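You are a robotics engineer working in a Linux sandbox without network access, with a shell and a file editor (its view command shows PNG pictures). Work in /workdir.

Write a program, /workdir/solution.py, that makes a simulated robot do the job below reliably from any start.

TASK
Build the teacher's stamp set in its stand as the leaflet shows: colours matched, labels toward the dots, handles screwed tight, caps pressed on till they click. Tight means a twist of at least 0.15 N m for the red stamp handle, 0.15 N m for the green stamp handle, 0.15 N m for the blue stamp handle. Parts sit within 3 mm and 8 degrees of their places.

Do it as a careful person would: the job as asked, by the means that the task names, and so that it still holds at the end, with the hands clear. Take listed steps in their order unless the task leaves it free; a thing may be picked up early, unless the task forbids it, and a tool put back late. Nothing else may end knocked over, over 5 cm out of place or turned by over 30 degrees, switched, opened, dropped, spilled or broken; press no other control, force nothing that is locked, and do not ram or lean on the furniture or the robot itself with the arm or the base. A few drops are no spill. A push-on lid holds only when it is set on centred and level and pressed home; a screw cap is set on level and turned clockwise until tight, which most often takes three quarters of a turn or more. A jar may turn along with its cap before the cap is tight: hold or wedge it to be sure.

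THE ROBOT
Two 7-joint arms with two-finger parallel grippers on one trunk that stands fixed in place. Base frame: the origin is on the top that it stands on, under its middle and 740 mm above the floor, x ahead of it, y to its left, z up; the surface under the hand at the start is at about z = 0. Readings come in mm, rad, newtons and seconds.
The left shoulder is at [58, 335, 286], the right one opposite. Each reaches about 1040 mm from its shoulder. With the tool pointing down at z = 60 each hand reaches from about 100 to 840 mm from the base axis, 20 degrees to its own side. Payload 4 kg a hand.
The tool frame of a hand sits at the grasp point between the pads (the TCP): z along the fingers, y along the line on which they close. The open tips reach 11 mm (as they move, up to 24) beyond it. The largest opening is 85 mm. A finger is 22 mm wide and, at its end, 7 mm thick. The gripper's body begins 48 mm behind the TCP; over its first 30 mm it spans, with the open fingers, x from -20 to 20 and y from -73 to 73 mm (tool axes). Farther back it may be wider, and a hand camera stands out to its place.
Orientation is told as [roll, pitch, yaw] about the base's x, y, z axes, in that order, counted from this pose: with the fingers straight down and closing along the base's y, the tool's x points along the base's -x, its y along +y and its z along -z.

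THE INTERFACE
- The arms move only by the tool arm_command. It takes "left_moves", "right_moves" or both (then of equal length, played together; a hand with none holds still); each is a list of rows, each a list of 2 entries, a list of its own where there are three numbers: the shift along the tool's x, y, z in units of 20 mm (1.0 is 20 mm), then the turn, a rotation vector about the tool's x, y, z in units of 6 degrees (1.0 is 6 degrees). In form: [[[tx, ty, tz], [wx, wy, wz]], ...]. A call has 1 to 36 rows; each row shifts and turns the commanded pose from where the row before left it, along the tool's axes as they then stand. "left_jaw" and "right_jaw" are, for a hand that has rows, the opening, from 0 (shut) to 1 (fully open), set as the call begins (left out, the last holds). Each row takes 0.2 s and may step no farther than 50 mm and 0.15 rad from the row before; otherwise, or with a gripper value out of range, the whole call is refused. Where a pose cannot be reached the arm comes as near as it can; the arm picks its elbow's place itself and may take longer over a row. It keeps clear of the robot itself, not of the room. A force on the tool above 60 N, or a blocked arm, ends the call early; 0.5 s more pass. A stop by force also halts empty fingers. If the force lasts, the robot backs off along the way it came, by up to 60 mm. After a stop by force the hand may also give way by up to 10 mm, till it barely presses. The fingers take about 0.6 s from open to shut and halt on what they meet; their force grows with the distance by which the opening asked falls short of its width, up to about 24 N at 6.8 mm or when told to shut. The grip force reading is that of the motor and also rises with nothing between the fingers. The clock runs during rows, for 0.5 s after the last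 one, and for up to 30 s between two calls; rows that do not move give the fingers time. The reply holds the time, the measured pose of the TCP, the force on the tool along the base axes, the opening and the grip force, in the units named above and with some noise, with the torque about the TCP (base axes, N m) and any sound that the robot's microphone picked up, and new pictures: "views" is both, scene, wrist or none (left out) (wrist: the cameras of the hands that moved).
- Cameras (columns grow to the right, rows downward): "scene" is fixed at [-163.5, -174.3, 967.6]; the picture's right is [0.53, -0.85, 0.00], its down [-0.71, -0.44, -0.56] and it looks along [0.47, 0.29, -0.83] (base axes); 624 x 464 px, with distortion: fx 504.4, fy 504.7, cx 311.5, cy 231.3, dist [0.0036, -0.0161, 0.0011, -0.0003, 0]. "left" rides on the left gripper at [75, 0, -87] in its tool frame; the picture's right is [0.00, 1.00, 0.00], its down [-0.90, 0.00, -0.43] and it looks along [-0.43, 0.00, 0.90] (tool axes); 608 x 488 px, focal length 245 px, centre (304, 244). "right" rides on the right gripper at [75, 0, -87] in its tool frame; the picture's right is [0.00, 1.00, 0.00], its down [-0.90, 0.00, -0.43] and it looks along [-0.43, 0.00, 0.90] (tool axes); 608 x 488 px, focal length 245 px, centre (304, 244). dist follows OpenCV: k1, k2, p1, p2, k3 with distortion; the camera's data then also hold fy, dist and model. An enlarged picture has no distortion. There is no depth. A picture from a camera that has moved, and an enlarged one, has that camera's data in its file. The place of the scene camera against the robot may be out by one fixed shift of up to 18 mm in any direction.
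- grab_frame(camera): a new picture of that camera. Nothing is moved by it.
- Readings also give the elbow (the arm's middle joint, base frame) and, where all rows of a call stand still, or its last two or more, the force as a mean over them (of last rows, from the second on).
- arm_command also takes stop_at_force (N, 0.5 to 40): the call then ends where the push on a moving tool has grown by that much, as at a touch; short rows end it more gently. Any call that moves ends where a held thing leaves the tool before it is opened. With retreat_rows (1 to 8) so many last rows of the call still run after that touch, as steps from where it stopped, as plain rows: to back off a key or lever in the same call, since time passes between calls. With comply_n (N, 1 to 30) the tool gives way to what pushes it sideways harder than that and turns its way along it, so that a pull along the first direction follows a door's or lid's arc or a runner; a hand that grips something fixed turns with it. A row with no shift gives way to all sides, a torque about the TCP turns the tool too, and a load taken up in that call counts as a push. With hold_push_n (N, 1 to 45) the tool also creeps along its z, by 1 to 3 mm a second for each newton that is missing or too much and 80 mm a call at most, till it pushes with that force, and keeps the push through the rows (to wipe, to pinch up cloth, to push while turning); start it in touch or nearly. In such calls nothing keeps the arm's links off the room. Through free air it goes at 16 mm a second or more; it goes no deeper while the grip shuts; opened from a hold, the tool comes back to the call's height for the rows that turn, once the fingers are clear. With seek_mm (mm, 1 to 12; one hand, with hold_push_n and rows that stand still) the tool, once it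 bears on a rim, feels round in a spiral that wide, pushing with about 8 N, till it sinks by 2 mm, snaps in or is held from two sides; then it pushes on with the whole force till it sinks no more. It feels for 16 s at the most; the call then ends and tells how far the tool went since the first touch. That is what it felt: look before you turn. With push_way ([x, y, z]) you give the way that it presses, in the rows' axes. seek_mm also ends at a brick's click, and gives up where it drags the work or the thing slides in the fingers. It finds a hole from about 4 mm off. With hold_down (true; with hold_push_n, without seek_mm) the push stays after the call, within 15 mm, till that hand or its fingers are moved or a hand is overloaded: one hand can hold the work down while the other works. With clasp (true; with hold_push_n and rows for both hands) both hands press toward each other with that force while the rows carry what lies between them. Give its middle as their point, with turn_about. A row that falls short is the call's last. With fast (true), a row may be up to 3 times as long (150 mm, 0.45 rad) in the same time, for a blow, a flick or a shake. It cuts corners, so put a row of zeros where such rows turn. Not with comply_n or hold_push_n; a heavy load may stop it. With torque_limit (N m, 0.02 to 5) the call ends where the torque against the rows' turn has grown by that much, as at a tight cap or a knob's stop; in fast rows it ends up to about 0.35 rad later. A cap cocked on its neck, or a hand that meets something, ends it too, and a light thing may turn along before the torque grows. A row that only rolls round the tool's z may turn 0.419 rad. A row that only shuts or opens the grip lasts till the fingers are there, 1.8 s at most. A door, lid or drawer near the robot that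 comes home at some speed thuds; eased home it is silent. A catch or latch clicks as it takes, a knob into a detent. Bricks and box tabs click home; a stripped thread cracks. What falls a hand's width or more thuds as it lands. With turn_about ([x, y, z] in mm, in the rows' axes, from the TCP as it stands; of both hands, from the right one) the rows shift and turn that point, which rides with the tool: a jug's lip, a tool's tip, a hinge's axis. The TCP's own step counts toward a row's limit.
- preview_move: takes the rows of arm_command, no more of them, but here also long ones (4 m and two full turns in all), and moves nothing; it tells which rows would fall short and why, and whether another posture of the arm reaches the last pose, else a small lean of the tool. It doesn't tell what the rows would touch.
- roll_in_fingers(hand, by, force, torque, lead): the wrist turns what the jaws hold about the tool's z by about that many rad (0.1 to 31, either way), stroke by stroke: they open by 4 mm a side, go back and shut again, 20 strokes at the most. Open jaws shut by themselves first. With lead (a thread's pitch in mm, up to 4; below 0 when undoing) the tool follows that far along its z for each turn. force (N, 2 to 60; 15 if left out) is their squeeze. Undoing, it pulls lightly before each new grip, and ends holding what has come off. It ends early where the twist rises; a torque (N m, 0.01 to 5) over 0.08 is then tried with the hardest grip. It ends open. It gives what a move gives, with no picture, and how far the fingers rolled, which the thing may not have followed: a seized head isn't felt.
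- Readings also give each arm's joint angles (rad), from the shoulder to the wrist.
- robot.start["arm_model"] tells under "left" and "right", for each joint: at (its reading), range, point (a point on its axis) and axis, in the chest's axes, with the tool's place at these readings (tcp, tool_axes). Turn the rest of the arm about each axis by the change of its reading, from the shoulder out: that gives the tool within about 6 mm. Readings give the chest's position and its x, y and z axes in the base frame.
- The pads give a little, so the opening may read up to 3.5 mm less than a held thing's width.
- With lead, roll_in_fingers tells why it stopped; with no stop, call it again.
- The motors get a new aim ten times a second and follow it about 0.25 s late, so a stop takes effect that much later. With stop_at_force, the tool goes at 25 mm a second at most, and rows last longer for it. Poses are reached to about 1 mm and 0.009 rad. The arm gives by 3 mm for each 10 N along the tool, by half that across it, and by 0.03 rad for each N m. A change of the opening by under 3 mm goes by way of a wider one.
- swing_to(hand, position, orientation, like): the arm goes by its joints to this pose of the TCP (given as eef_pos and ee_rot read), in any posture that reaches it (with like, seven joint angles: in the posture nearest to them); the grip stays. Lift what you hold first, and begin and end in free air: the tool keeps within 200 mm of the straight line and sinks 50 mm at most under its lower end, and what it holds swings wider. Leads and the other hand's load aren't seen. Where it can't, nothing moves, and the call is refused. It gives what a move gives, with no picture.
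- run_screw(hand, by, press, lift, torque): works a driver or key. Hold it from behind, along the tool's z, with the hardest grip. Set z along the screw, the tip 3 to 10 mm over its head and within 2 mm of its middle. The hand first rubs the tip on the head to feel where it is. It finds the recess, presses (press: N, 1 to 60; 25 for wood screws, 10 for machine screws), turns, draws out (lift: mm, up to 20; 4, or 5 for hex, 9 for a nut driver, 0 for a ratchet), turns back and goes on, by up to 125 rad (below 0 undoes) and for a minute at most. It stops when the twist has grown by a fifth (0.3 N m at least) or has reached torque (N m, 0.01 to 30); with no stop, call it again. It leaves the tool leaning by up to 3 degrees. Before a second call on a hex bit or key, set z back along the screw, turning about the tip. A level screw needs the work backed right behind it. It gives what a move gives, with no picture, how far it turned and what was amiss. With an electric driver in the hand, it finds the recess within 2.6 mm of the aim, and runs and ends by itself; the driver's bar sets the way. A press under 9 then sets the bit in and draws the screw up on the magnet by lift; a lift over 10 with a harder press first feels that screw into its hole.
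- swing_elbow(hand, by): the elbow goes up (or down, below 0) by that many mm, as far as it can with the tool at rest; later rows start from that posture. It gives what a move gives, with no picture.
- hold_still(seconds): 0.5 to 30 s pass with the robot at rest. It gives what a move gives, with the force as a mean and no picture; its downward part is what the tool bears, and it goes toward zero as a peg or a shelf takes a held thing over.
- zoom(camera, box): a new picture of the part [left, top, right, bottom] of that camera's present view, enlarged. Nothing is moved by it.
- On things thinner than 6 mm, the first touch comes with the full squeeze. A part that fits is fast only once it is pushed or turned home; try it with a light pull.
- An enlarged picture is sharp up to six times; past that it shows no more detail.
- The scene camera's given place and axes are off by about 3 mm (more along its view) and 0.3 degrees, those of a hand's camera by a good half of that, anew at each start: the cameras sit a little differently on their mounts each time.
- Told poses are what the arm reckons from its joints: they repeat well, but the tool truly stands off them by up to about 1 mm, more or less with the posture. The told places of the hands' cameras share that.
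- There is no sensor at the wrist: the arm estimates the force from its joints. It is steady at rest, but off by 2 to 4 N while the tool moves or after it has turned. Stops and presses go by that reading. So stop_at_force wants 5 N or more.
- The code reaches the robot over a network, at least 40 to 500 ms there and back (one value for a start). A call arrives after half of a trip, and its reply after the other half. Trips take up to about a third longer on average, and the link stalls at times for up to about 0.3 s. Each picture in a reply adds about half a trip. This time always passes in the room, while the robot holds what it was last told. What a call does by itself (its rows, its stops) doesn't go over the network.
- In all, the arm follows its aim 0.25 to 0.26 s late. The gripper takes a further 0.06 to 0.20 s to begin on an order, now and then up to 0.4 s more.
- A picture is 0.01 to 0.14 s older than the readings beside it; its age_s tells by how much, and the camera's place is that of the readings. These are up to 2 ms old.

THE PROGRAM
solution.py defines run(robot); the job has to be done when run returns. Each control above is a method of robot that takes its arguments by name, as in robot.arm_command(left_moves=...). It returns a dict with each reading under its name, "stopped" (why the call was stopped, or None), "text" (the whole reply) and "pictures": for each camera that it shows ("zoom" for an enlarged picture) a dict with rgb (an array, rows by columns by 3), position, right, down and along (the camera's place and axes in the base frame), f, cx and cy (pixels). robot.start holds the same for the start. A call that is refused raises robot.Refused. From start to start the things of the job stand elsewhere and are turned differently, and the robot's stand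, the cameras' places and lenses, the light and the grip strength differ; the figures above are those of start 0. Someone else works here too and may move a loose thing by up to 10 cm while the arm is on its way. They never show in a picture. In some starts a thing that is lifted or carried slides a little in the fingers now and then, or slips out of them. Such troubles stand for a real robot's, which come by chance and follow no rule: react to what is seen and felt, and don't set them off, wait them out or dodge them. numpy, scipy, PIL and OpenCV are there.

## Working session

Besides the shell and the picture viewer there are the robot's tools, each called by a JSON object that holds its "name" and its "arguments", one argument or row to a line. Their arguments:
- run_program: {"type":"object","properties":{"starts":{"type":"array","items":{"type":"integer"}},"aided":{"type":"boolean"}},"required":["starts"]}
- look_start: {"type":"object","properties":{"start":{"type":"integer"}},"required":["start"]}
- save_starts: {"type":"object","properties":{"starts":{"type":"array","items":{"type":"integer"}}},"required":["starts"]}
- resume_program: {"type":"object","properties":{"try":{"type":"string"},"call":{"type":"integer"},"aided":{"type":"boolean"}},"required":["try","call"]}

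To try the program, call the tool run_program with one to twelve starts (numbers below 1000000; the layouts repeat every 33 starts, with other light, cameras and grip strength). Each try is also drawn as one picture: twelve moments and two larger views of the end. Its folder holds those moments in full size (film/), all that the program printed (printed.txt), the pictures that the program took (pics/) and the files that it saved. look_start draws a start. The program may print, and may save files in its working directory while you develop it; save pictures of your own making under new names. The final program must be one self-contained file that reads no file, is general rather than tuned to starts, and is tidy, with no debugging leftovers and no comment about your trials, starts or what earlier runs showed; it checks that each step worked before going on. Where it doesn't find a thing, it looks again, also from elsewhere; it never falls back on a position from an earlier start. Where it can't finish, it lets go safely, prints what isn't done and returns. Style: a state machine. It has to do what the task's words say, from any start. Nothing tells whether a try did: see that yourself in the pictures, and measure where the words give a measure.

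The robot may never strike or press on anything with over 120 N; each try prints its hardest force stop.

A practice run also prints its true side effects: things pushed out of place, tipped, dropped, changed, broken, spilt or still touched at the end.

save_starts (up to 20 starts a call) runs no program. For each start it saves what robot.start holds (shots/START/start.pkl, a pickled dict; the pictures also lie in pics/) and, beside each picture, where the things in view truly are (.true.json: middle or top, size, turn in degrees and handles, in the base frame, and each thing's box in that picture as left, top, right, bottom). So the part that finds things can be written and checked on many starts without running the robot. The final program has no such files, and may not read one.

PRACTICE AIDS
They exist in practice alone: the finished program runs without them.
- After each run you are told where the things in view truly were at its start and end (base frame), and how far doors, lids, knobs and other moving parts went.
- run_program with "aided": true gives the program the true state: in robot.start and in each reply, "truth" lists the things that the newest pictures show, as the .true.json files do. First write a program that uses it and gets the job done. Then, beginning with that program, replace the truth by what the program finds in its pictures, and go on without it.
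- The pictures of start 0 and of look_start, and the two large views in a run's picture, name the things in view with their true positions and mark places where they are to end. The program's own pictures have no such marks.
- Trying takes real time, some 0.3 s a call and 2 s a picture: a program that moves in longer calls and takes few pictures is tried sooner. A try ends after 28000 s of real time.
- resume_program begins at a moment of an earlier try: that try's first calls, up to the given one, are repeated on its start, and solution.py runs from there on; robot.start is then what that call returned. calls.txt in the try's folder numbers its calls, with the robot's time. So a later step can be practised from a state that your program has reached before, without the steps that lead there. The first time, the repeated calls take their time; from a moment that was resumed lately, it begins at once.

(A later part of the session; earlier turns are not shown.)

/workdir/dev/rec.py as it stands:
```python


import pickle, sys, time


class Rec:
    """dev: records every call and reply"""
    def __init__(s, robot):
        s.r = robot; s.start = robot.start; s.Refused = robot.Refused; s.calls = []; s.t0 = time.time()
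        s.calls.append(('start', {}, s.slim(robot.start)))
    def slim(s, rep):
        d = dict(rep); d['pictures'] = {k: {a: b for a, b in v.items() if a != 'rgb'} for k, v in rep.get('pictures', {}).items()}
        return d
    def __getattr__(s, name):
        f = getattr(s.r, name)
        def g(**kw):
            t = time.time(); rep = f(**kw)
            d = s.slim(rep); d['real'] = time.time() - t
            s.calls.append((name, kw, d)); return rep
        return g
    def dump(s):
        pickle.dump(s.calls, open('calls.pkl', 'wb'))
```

```bash
cd /workdir && cat build.sh && wc -l src/*.py dev/*.py main.py
```

```text
#!/bin/bash
cd /workdir
cat src/*.py > main.py
if [ "$1" = dev ]; then cat main.py dev/rec.py dev/$2.py > solution.py; else cp main.py solution.py; fi
python3 -c "import ast;ast.parse(open('solution.py').read())"
    94 src/10_base.py
    30 src/15_hand.py
   169 src/20_arm.py
   113 src/30_view.py
    42 src/40_stereo.py
   131 src/50_stand.py
   213 src/55_parts.py
   176 src/60_world.py
   272 src/70_plan.py
   408 src/80_job.py
    65 dev/log.py
    22 dev/rec.py
    30 dev/survey.py
  1648 main.py
  3413 total
```

```bash
cd /workdir && cat src/10_base.py src/15_hand.py src/20_arm.py
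```

```text
"""Builds the teacher's stamp set in its stand: dies, mounts, handles, caps, ink pad.

Lengths are in mm and angles in rad. A pose is a 4 x 4 matrix in the base frame, unless its name says otherwise.
"""
import heapq
import itertools
from collections import Counter
from dataclasses import dataclass, field
from functools import cached_property

import cv2
import numpy as np
from scipy import ndimage
from scipy.spatial import cKDTree
from scipy.spatial.transform import Rotation

UP = np.array([0.0, 0.0, 1.0])
TOOL_DOWN = np.diag([-1.0, 1.0, -1.0])


# ---------------------------------------------------------------------------------------------------- geometry

def turn(vector):
    """Rotation matrix of a rotation vector."""
    return Rotation.from_rotvec(vector).as_matrix()


def turn_vector(matrix):
    return Rotation.from_matrix(matrix).as_rotvec()


def yawed(angle):
    return turn([0.0, 0.0, angle])


def pose(position=(0.0, 0.0, 0.0), rotation=None):
    out = np.eye(4)
    out[:3, 3] = position
    if rotation is not None:
        out[:3, :3] = rotation
    return out


def inverse(T):
    return pose(-T[:3, :3].T @ T[:3, 3], T[:3, :3].T)


def apply(T, points):
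    return np.asarray(points, float) @ T[:3, :3].T + T[:3, 3]


def shifted(T, by):
    return pose(T[:3, 3] + by, T[:3, :3])


def unit(vector):
    return vector / max(np.linalg.norm(vector), 1e-9)


def wrapped(angle):
    return (angle + np.pi) % (2 * np.pi) - np.pi


def swing(start, end):
    """The shortest rotation vector that takes one direction to another."""
    axis = np.cross(start, end)
    if np.linalg.norm(axis) < 1e-6:
        axis = np.cross(start, [0.6, 0.8, 0.1])
    return unit(axis) * np.arccos(np.clip(np.dot(start, end), -1.0, 1.0))


def tilt_of(T):
    return np.arccos(np.clip(T[2, 2], -1.0, 1.0))


def yaw_of(T):
    """The turn about the vertical that is left when the tilt is taken out."""
    level = turn(swing(T[:3, 2], UP)) @ T[:3, :3]
    return np.arctan2(level[1, 0], level[0, 0])


def gap(A, B):
    """Distance and angle between two poses."""
    return np.linalg.norm(A[:3, 3] - B[:3, 3]), np.linalg.norm(turn_vector(A[:3, :3].T @ B[:3, :3]))


def between(A, B, share):
    spin = turn_vector(A[:3, :3].T @ B[:3, :3])
    return pose(A[:3, 3] + share * (B[:3, 3] - A[:3, 3]), A[:3, :3] @ turn(share * spin))


def lattice(low, high, pitch):
    return np.array(list(itertools.product(*[np.linspace(a, b, 1 + int(np.ceil((b - a) / pitch)))
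                                             for a, b in zip(low, high)])))


# ------------------------------------------------------------------------------------------ the shape of a hand

FULL_OPENING = 85.0


def tip_reach(opening):
    """How far the finger tips stand beyond the TCP."""
    return np.sqrt(57.5 ** 2 - (opening / 2 - 5.5) ** 2) - 33.0


def corners(low, high):
    return np.array(list(itertools.product(*zip(low, high))), float)


def finger_boxes(opening):
    """Pads, their supports and knuckles, and the palm, as opposite corners in the tool frame."""
    inner, tip = opening / 2, tip_reach(opening)
    left = [((-11, inner, tip - 38), (11, inner + 7.5, tip)),
            ((-8, inner, tip - 44), (8, inner + 14, tip - 6)),
            ((-16, inner, tip - 60), (16, inner + 32, tip - 40)),
            ((-19, 10, -95), (19, max(inner, 25.0) + 22, tip - 56))]
    right = [((low[0], -high[1], low[2]), (high[0], -low[1], high[2])) for low, high in left]
    return left + right + [((-20, -42, -95), (20, 42, -46))]


BODY_BOXES = [((-15, -70, -97), (15, 70, -76)), ((-36, -36, -150), (36, 36, -95)), ((30, -14, -120), (100, 14, -81)),
              ((-56, -16, -123), (-30, 16, -87)), ((30, -48, -172), (73, 48, -133))]
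LINK_RADIUS = 47.0

# -------------------------------------------------------------------------------------------------------- arms

STILL_ROW = [[0.0, 0.0, 0.0], [0.0, 0.0, 0.0]]
MAX_ROWS = 36


def row_between(A, B):
    step = inverse(A) @ B
    return [(step[:3, 3] / 20.0).tolist(), (np.degrees(turn_vector(step[:3, :3])) / 6.0).tolist()]


def subdivided(start, path, step=45.0, angle=0.14):
    """The poses of a path, with more put in so that no step is too long for a row."""
    out = []
    for goal in path:
        distance, spin = gap(start, goal)
        count = int(max(1, np.ceil(distance / step), np.ceil(spin / angle)))
        out += [between(start, goal, (k + 1) / count) for k in range(count)]
        start = goal
    return out


class Arm:
    """One arm with its gripper and camera: readings, moves in absolute poses, and a rough model of its reach."""

    def __init__(self, robot, side):
        self.robot, self.side = robot, side
        start = robot.start
        model = start["arm_model"][side]
        chest = pose(start["chest position"], np.array(start["chest axes"]).T)
        joints = apply(chest, model["point"])
        self.shoulder = np.array([joints[0][0], joints[0][1], joints[1][2]])
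        self.upper_length = np.linalg.norm(joints[3] - joints[1])
        self.fore_length = np.linalg.norm(joints[5] - joints[3])
        self.hand_length = np.linalg.norm(apply(chest, model["tcp"]) - joints[5])
        self.roll_sign = np.sign(np.dot(model["axis"][6], -np.array(model["tool_axes"][2])))
        self.inward = -np.sign(self.shoulder[1])
        self.heard = []
        self.read(start)
        self.aim = self.pose
        self.camera = Camera(start["pictures"][side], self.pose)

    def read(self, reply):
        side = self.side
        self.pose = pose(reply[side + "_eef_pos"],
                         Rotation.from_euler("xyz", reply[side + "_ee_rot"]).as_matrix() @ TOOL_DOWN)
        self.opening = reply[side + "_opening"]
        self.joints = np.array(reply[side + "_joint angles"])
        self.stopped = reply["stopped"]
        self.heard += [line for line in reply["text"].splitlines() if line.startswith("heard")]

    def move(self, path=(), opening=None, still=0, step=45.0, **options):
        """Follows poses by straight lines. True if the tool got there and the call was not stopped."""
        poses = subdivided(self.aim, path, step) + [None] * still
        while poses:
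            batch, poses = poses[:MAX_ROWS], poses[MAX_ROWS:]
            rows = []
            for goal in batch:
                rows.append(STILL_ROW if goal is None else row_between(self.aim, goal))
                self.aim = self.aim if goal is None else goal
            arguments = dict(options, **{self.side + "_moves": rows})
            if opening is not None:
                arguments[self.side + "_jaw"] = float(np.clip(opening / FULL_OPENING, 0.0, 1.0))
            self.read(self.robot.arm_command(**arguments))
            distance, spin = gap(self.aim, self.pose)
            if self.stopped or distance > 1.8 or spin > 0.015:
                self.aim = self.pose
            if self.stopped or distance > 6.0 or spin > 0.04:
                return False
        return True

    def set_fingers(self, opening):
        self.move(opening=opening, still=4)

    def roll(self, by, **options):
        """Turns what the fingers hold, stroke by stroke. Gives the angle that they rolled."""
        reply = self.robot.roll_in_fingers(hand=self.side, by=by, **options)
        self.read(reply)
        self.aim = self.pose
        return reply["fingers rolled"]

    def in_reach(self, path):
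        """Asks the robot whether it can follow the poses from where it stands."""
        poses = [self.aim] + path[::-1][::1 + len(path) // MAX_ROWS][::-1]
        rows = [row_between(A, B) for A, B in zip(poses, poses[1:])]
        try:
            return "fall short" not in self.robot.preview_move(**{self.side + "_moves": rows})["text"]
        except self.robot.Refused:
            return False

    def wrist_of(self, T):
        return T[:3, 3] - self.hand_length * T[:3, 2]

    def heading(self, T):
        wrist = self.wrist_of(T) - self.shoulder
        return np.arctan2(wrist[1], wrist[0])

    def split(self, T):
        """A tool orientation as lean and twist; at twist 0 the camera stands away from the shoulder."""
        lean = swing(-UP, T[:3, 2])
        level = turn(-lean) @ T[:3, :3]
        return lean, wrapped(np.arctan2(level[1, 0], level[0, 0]) - self.heading(T))

    def joined(self, position, lean, twist):
        T = pose(position, turn(lean) @ TOOL_DOWN)
        return pose(position, turn(lean) @ yawed(self.heading(T) + np.pi + twist) @ TOOL_DOWN)

    def elbow_of(self, T):
        line = self.wrist_of(T) - self.shoulder
        span = np.linalg.norm(line)
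        along = (span ** 2 + self.upper_length ** 2 - self.fore_length ** 2) / (2 * span)
        line = line / span
        return (self.shoulder + along * line
                + np.sqrt(max(self.upper_length ** 2 - along ** 2, 0.0)) * unit(UP - line[2] * line))

    def strain(self, T):
        """0 for an easy pose, growing toward the joints' ends; infinite beyond them."""
        wrist = self.wrist_of(T)
        span = np.linalg.norm(wrist - self.shoulder)
        longest = self.upper_length + self.fore_length
        bend = np.arccos(np.clip(np.dot(unit(wrist - self.elbow_of(T)), T[:3, 2]), -1.0, 1.0))
        twist = abs(self.split(T)[1])
        if not 0.345 * longest < span < 0.985 * longest or bend > 1.95 or twist > 2.65:
            return np.inf
        return (max(0.0, 0.43 - span / longest) * 12 + max(0.0, span / longest - 0.92) * 15
                + max(0.0, bend - 1.6) * 2 + max(0.0, twist - 1.8))

    def station(self, bearing, radius, height, twist):
        """A pose with the fingers down, at a bearing from the shoulder that counts from ahead toward the other arm."""
        way = np.array([np.cos(bearing), self.inward * np.sin(bearing)])
        return self.joined([*(self.shoulder[:2] + radius * way), height], np.zeros(3), self.inward * twist)

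    def present_twist(self):
        """The twist, on the side of the last joint's dead zone where the arm really is."""
        twist = self.split(self.aim)[1]
        if abs(twist) > 2.4 and twist * self.roll_sign * self.joints[6] < -4.0:
            twist -= 2 * np.pi * np.sign(twist)
        return twist

    def sweep(self, start, goal, bow):
        """Poses on a bowed way to a goal that keep the wrist off the shoulder and out of the last joint's dead zone."""
        lean_a, twist_a = self.split(start)[0], self.present_twist()
        lean_b, twist_b = self.split(goal)
        a, b = start[:3, 3], goal[:3, 3]
        spin = abs(twist_b - twist_a + wrapped(self.heading(goal) - self.heading(start)))
        count = int(np.ceil(max((np.linalg.norm(b - a) + 2 * np.linalg.norm(bow)) / 40.0,
                                np.hypot(spin, np.linalg.norm(lean_b - lean_a)) / 0.13, 1.0)))
        nearest = min([300.0] + [np.linalg.norm((self.wrist_of(T) - self.shoulder)[:2]) for T in (start, goal)])
        poses = []
        for step in np.linspace(0.0, 1.0, count + 1)[1:-1]:
            share = (1 - np.cos(np.pi * step)) / 2 if np.any(bow) else step
            position = a + share * (b - a) + np.sin(np.pi * step) * bow
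            lean = lean_a + share * (lean_b - lean_a)
            out = (position + self.hand_length * turn(lean) @ UP - self.shoulder) * [1.0, 1.0, 0.0]
            position = position + unit(out) * max(0.0, nearest - np.linalg.norm(out))
            poses.append(self.joined(position, lean, twist_a + share * (twist_b - twist_a)))
        return poses + [goal]

    def look(self, at=None, reach=0.0):
        """A picture: the whole one, or one enlarged to show so many mm around a point."""
        if at is None:
            return View(self.robot.grab_frame(camera=self.side)["pictures"][self.side], self.camera, self.opening)
        camera = self.camera
        local = apply(inverse(self.pose @ camera.mount), at)
        half = camera.size / 2 * np.clip(2 * camera.f * reach / local[2] / camera.size[1], 1 / 5.9, 0.99)
        middle = np.clip(camera.size / 2 + camera.f * local[:2] / local[2], half, camera.size - half)
        box = [int(round(value)) for value in (*(middle - half), *(middle + half))]
        return View(self.robot.zoom(camera=self.side, box=box)["pictures"]["zoom"], camera, self.opening)
```

```bash
cd /workdir && cat src/30_view.py src/40_stereo.py src/50_stand.py
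```

```text
# ---------------------------------------------------------------------------------------------------- pictures

TABLE_TINT = np.array([0.95, 1.0, 0.87])
HUES = {"red": (-14, 11), "green": (100, 155), "blue": (208, 246), "purple": (254, 300), "wood": (13, 31)}


def camera_pose(picture):
    axes = np.stack([picture["right"], picture["down"], picture["along"]], axis=1)
    return pose(picture["position"], Rotation.from_matrix(axes).as_matrix())


def table_colour(rgb):
    """The colour of the table top: the greenest broad surface in the part of a picture above the fingers."""
    small = cv2.resize(rgb[:int(0.57 * len(rgb))].astype(np.float32), None, fx=0.25, fy=0.25,
                       interpolation=cv2.INTER_AREA).reshape(-1, 3) + 2.0
    small = small[small.mean(axis=1) > 0.5 * np.median(small.mean(axis=1))]
    greenness = np.log(small) @ [-0.6, 1.0, -0.4]
    low, high = np.percentile(greenness, [80, 92])
    return np.median(small[(greenness >= low) & (greenness <= high)], axis=0)


class Camera:
    """What is known about a hand's camera: its place on the tool, the error of that place, its white balance."""

    def __init__(self, picture, tool):
        self.mount = inverse(tool) @ camera_pose(picture)
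        self.fix = np.eye(4)
        self.f, self.size = picture["f"], np.array(picture["rgb"].shape[1::-1])
        self.tables = [table_colour(picture["rgb"])]

    def balance(self):
        return (TABLE_TINT / np.median(self.tables, axis=0)).astype(np.float32)


class View:
    """One picture of a hand's camera, whole or enlarged."""

    def __init__(self, picture, camera, opening):
        self.camera, self.opening = camera, opening
        self.rgb, self.told = picture["rgb"], camera_pose(picture)
        self.f, self.centre = picture["f"], np.array([picture["cx"], picture["cy"]]) - 0.5
        self.size = np.array(self.rgb.shape[1::-1])

    @property
    def pose(self):
        return self.told @ self.camera.fix

    @property
    def tool(self):
        return self.told @ inverse(self.camera.mount)

    def pixels(self, local):
        return self.centre + self.f * local[..., :2] / np.maximum(local[..., 2:], 1.0)

    def project(self, points):
        return self.pixels(apply(inverse(self.pose), points))

    def rays(self, pixels):
        flat = (np.asarray(pixels, float) - self.centre) / self.f
        return np.concatenate([flat, np.ones_like(flat[..., :1])], axis=-1) @ self.pose[:3, :3].T

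    def on_level(self, pixels, height):
        """Where the pixels' rays meet a level plane."""
        rays, eye = self.rays(pixels), self.pose[:3, 3]
        return eye + rays * ((height - eye[2]) / np.minimum(rays[..., 2], -0.05))[..., None]

    def level_homography(self, height):
        """Takes (x, y, 1) on a level plane to pixels."""
        T = inverse(self.pose)
        lens = np.array([[self.f, 0, self.centre[0]], [0, self.f, self.centre[1]], [0, 0, 1]])
        return lens @ np.column_stack([T[:3, 0], T[:3, 1], height * T[:3, 2] + T[:3, 3]])

    def lookup(self, image, pixels, outside):
        column, row = np.moveaxis(np.round(pixels).astype(int), -1, 0)
        inside = (column >= 0) & (column < self.size[0]) & (row >= 0) & (row < self.size[1])
        return np.where(inside, image[row * inside, column * inside], outside)

    def drawn(self, solids, grow=0):
        """A mask of convex solids, each given by points in the base frame."""
        mask = np.zeros(self.rgb.shape[:2], np.uint8)
        for points in solids:
            outline = cv2.convexHull(np.clip(self.project(points), -9000, 9000).astype(np.int32))
            cv2.fillConvexPoly(mask, outline, 1)
            if grow:
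                cv2.polylines(mask, [outline], True, 1, 2 * int(grow) + 1)
        return mask > 0

    @cached_property
    def fingers(self):
        boxes = [corners(np.subtract(low, 1.5), np.add(high, 1.5)) for low, high in finger_boxes(self.opening)]
        return self.drawn([apply(self.tool, box) for box in boxes], 2)

    @cached_property
    def colours(self):
        """The picture with the table as a known tint at brightness 1."""
        return (cv2.GaussianBlur(self.rgb.astype(np.float32), (0, 0), 0.7) + 2.0) * self.camera.balance()

    @cached_property
    def masks(self):
        hue, strength, value = np.moveaxis(cv2.cvtColor(self.colours, cv2.COLOR_RGB2HSV), -1, 0)
        hue = (hue + 30) % 360 - 30
        lit = value * strength > 0.07
        masks = {}
        for name, (low, high) in HUES.items():
            masks["faint " + name] = (hue > low) & (hue < high) & (strength > 0.2) & lit
            masks[name] = masks["faint " + name] & (strength > 0.3)
        smooth = np.log(cv2.GaussianBlur(self.colours, (0, 0), 1.5) / TABLE_TINT.astype(np.float32))
        masks["table"] = ((np.abs(smooth[..., 0] - smooth[..., 1]) < 0.035) & (np.abs(smooth[..., 2] - smooth[..., 1]) < 0.055)
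                          & (value > 0.3))
        masks["dark"] = (value < 0.2) | ((value < 0.65) & (smooth[..., 2] - smooth[..., 1] > 0.09)) | masks["purple"]
        return masks


# ------------------------------------------------------------------------------------------------ heights by stereo

def fine_detail(view):
    """The picture's fine structure, free of exposure."""
    level = np.log(cv2.GaussianBlur(view.rgb.astype(np.float32), (0, 0), 0.8) + 12.0)
    return level - cv2.GaussianBlur(level, (0, 0), 3.0)


def edge_points(views, top):
    """Sweeps level planes through pictures taken side by side. Gives the first picture's edges as pixels and points."""
    first, others = views[0], views[1:]
    eye = first.pose[2, 3]
    base = max(np.linalg.norm(view.pose[:3, 3] - first.pose[:3, 3]) for view in others)
    nearness = np.arange(1.0 / (eye + 25.0) - 12.0 / (first.f * base), 1.0 / (eye - top), 0.8 / (first.f * base))
    details = [fine_detail(view) for view in views]
    slope = np.hypot(cv2.Sobel(details[0], cv2.CV_32F, 1, 0), cv2.Sobel(details[0], cv2.CV_32F, 0, 1)).max(axis=2)
    rows, columns = np.nonzero((slope > max(0.16, 3.0 * np.median(slope))) & ~first.fingers)
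    size = tuple(first.size)
    costs = np.zeros((len(nearness), len(rows)), np.float32)
    for view, detail in zip(others, details[1:]):
        detail = np.where(view.fingers[..., None], np.float32(0.0), detail)
        for k, height in enumerate(eye - 1.0 / nearness):
            warp = view.level_homography(height) @ np.linalg.inv(first.level_homography(height))
            moved = cv2.warpPerspective(detail, warp, size, flags=cv2.INTER_LINEAR | cv2.WARP_INVERSE_MAP)
            miss = cv2.transform(cv2.absdiff(moved, details[0]), np.ones((1, 3)))
            costs[k] += cv2.blur(miss, (7, 7))[rows, columns]
    index = np.arange(len(rows))
    best = np.clip(costs.argmin(axis=0), 1, len(nearness) - 2)
    before, least, after = (costs[best + k, index] for k in (-1, 0, 1))
    for k in range(-4, 5):
        costs[np.clip(best + k, 0, len(nearness) - 1), index] = np.inf
    energy = len(others) * cv2.blur(np.abs(details[0]).sum(axis=2), (7, 7))[rows, columns]
    sure = (least < 0.7 * costs.min(axis=0)) & (least < 0.6 * energy) & (least <= np.minimum(before, after))
    between_planes = best + 0.5 * (before - after) / np.maximum(np.maximum(before, after) - least, 1e-6)
    pixels = np.column_stack([columns, rows])[sure]
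    heights = eye - 1.0 / np.interp(between_planes[sure], np.arange(len(nearness)), nearness)
    points = first.on_level(pixels, heights)
    reach = 12.0 * eye / first.f
    company = cKDTree(points).query_ball_point(points, reach / 2, return_length=True)
    return pixels[company >= 8], points[company >= 8]


# --------------------------------------------------------------------------------------------- finding the stand

STAND_HALF, STAND_TOP, POCKET_FLOOR = np.array([80.0, 85.0]), 30.0, 22.0
POCKETS = {"red": ((-42.0, 52.0), (22.5, 15.5)), "green": ((42.0, 52.0), (22.5, 15.5)),
           "blue": ((-42.0, -32.0), (22.5, 15.5)), "purple": ((42.0, -40.0), (24.5, 24.5))}
DOTS = {"red": (-42.0, 18.0), "green": (42.0, 18.0), "blue": (-42.0, -66.0)}
DOT_RADIUS = 8.0
DOT_TO_WOOD = {"red": (-0.6, 0.7, 0.3), "green": (0.85, -0.5, -0.2), "blue": (0.65, 0.0, -0.75)}


def solve(residuals, spread, scale, rounds=8, start=None):
    """Robust least squares. Each unknown is expected within its spread of 0, each residual within the scale."""
    spread = np.asarray(spread, float)
    x = np.zeros(len(spread)) if start is None else start / spread
    for _ in range(rounds):
        miss = residuals(x * spread) / scale
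        slopes = np.column_stack([(residuals((x + 1e-3 * unit_step) * spread) / scale - miss) / 1e-3
                                  for unit_step in np.eye(len(x))])
        weighted = slopes.T / (1.0 + (miss / 2.0) ** 2)
        step = np.linalg.solve(weighted @ slopes + np.eye(len(x)), weighted @ miss + x)
        x = x - step
        if np.abs(slopes @ step).max(initial=0.0) < 0.05:
            break
    return x * spread


def nudge(x):
    """The pose of a shift and a rotation vector."""
    return pose(x[:3], turn(x[3:6]))


def stand_edges():
    """Spots on the stand's edges, as rows: x, y, the way out (2), the change of colour on that way (3), is it outer."""
    rows = []

    def rectangle(middle, half, change, outer):
        for axis, side in itertools.product((0, 1), (-1.0, 1.0)):
            out = side * np.eye(2)[axis]
            for along in np.linspace(-1, 1, int(half[1 - axis] / 2)) * (half[1 - axis] - 4.0):
                rows.append([*(middle + out * half[axis] + along * np.eye(2)[1 - axis]), *out, *change, outer])

    rectangle(np.zeros(2), STAND_HALF, (0.1, 0.6, 0.8), 1)
    for middle, half in POCKETS.values():
        rectangle(np.array(middle), half, (0.75, 0.55, 0.35), 0)
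    for colour, middle in DOTS.items():
        for angle in np.linspace(0, 2 * np.pi, 20, endpoint=False):
            out = np.array([np.cos(angle), np.sin(angle)])
            rows.append([*(middle + DOT_RADIUS * out), *out, *DOT_TO_WOOD[colour], 0])
    return np.array(rows)


STAND_EDGES = stand_edges()


def seek_edges(view, stand, width, covered):
    """Looks across the stand's edges. Gives the spots, their ways out, the pixels found, and how many were sought."""
    spots = np.column_stack([STAND_EDGES[:, :2], np.full(len(STAND_EDGES), STAND_TOP)])
    outs = np.column_stack([STAND_EDGES[:, 2:4], np.zeros(len(spots))])
    eye = apply(inverse(stand), view.pose[:3, 3])
    spots[(STAND_EDGES[:, 7] > 0) & (((eye - spots) * outs).sum(axis=1) > 0), 2] = 0.0
    fine = 0.5 * np.linalg.norm(eye) / view.f
    offsets = np.arange(-int(width / fine) - 2, int(width / fine) + 3) * fine
    pixels = view.project(apply(stand, spots[:, None] + offsets[:, None] * outs[:, None]))
    free = ~view.lookup(covered, pixels, True).any(axis=1)
    if not free.any():
        return spots[free], outs[free], np.zeros((0, 2)), 0
    spots, outs, pixels = spots[free], outs[free], pixels[free].astype(np.float32)
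    profiles = cv2.remap(view.colours, pixels[..., 0], pixels[..., 1], cv2.INTER_CUBIC)
    profiles = (profiles * STAND_EDGES[free, None, 4:7]).sum(axis=2) / profiles.mean(axis=(1, 2))[:, None]
    rise = np.gradient(ndimage.gaussian_filter1d(profiles, 1.0, axis=1), axis=1)
    peak = 1 + (rise * np.exp(-0.5 * (offsets / (1.2 * width)) ** 2))[:, 1:-1].argmax(axis=1)
    before, top, after = (rise[np.arange(len(rise)), peak + k] for k in (-1, 0, 1))
    found = (top > 0.025) & (top >= before) & (top >= after)
    exact = offsets[peak] + fine * 0.5 * (after - before) / np.maximum(2 * top - before - after, 1e-6)
    return spots[found], outs[found], view.project(apply(stand, spots + exact[:, None] * outs))[found], free.sum()


def fit_stand(views, stand, covers=None, widths=(9.0, 5.0, 3.0, 2.0, 2.0), camera=None):
    """Fits the stand, and the error of a camera's place if one is given. Gives the pose and the share of edges met."""
    covered = [view.fingers | (view.drawn(covers(view), 2) if covers else False) for view in views]
    spread = [30.0, 30.0, 0.3] + ([2.0] * 3 + [0.004] * 3 if camera else [])
    x = np.zeros(len(spread))
    if camera:
        x[3:] = np.append(camera.fix[:3, 3], turn_vector(camera.fix[:3, :3]))

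    def residuals(x):
        if camera:
            camera.fix = nudge(x[3:])
        back = inverse(stand @ pose([x[0], x[1], 0.0], yawed(x[2])))
        return np.concatenate([((apply(back, view.on_level(pixels, spots[:, 2])) - spots) * outs).sum(axis=1)
                               for view, (spots, outs, pixels, _) in zip(views, edges)])

    for width in widths:
        edges = [seek_edges(view, stand, width, mask) for view, mask in zip(views, covered)]
        x = solve(residuals, spread, 0.2 * width, start=x)
        miss = residuals(x)
        stand, x[:3] = stand @ pose([x[0], x[1], 0.0], yawed(x[2])), 0.0
    sought = sum(count for *_, count in edges)
    return stand, np.sum(np.abs(miss) < 0.6 * widths[-1]) / max(sought, 80)


def guess_stands(views, middle, reach):
    """Matches the stand's wood and dots against the pictures as seen from above. Gives its four likeliest turns."""
    cell, half = 3.0, 48
    steps = np.arange(-int(reach / cell) - half, int(reach / cell) + half + 1) * cell
    ground = np.stack(np.broadcast_arrays(middle[0] + steps, middle[1] + steps[:, None], STAND_TOP), axis=-1)
    layers, seen = np.zeros(ground.shape[:2] + (4,), np.float32), np.full(ground.shape[:2], 1e-3)
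    for view in views:
        pixels = view.project(ground)
        free = ~view.lookup(view.fingers, pixels, True)
        dots = np.stack([view.lookup(view.masks[colour], pixels, False) for colour in DOTS], axis=-1)
        wood = np.where(dots.any(axis=-1), 0.0, 2.0 * view.lookup(view.masks["wood"], pixels, False) - 1.0)
        layers += free[..., None] * np.dstack([wood, dots])
        seen += free
    layers /= seen[..., None].astype(np.float32)
    offsets = np.stack(np.meshgrid(*[np.arange(-half, half + 1) * cell] * 2), axis=-1)
    matches = []
    for yaw in np.arange(72) * np.pi / 36:
        local = offsets @ yawed(yaw)[:2, :2]
        beyond = (np.abs(local) - STAND_HALF).max(axis=-1)
        pattern = [np.where(beyond < 0, 1.0, np.where(beyond < 20, -1.0, 0.0))]
        for dot in DOTS.values():
            apart = np.linalg.norm(local - dot, axis=-1)
            pattern.append(np.where(apart < DOT_RADIUS, 20.0, np.where(apart < 14.0, -5.0, 0.0)))
        match = cv2.matchTemplate(layers, np.dstack(pattern).astype(np.float32), cv2.TM_CCORR)
        _, score, _, (column, row) = cv2.minMaxLoc(match)
        matches.append((score, pose([*ground[row + half, column + half, :2], 0.0], yawed(yaw))))
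    best = int(np.argmax([score for score, _ in matches]))
    return [matches[(best + quarter * 18) % 72][1] for quarter in range(4)]
```

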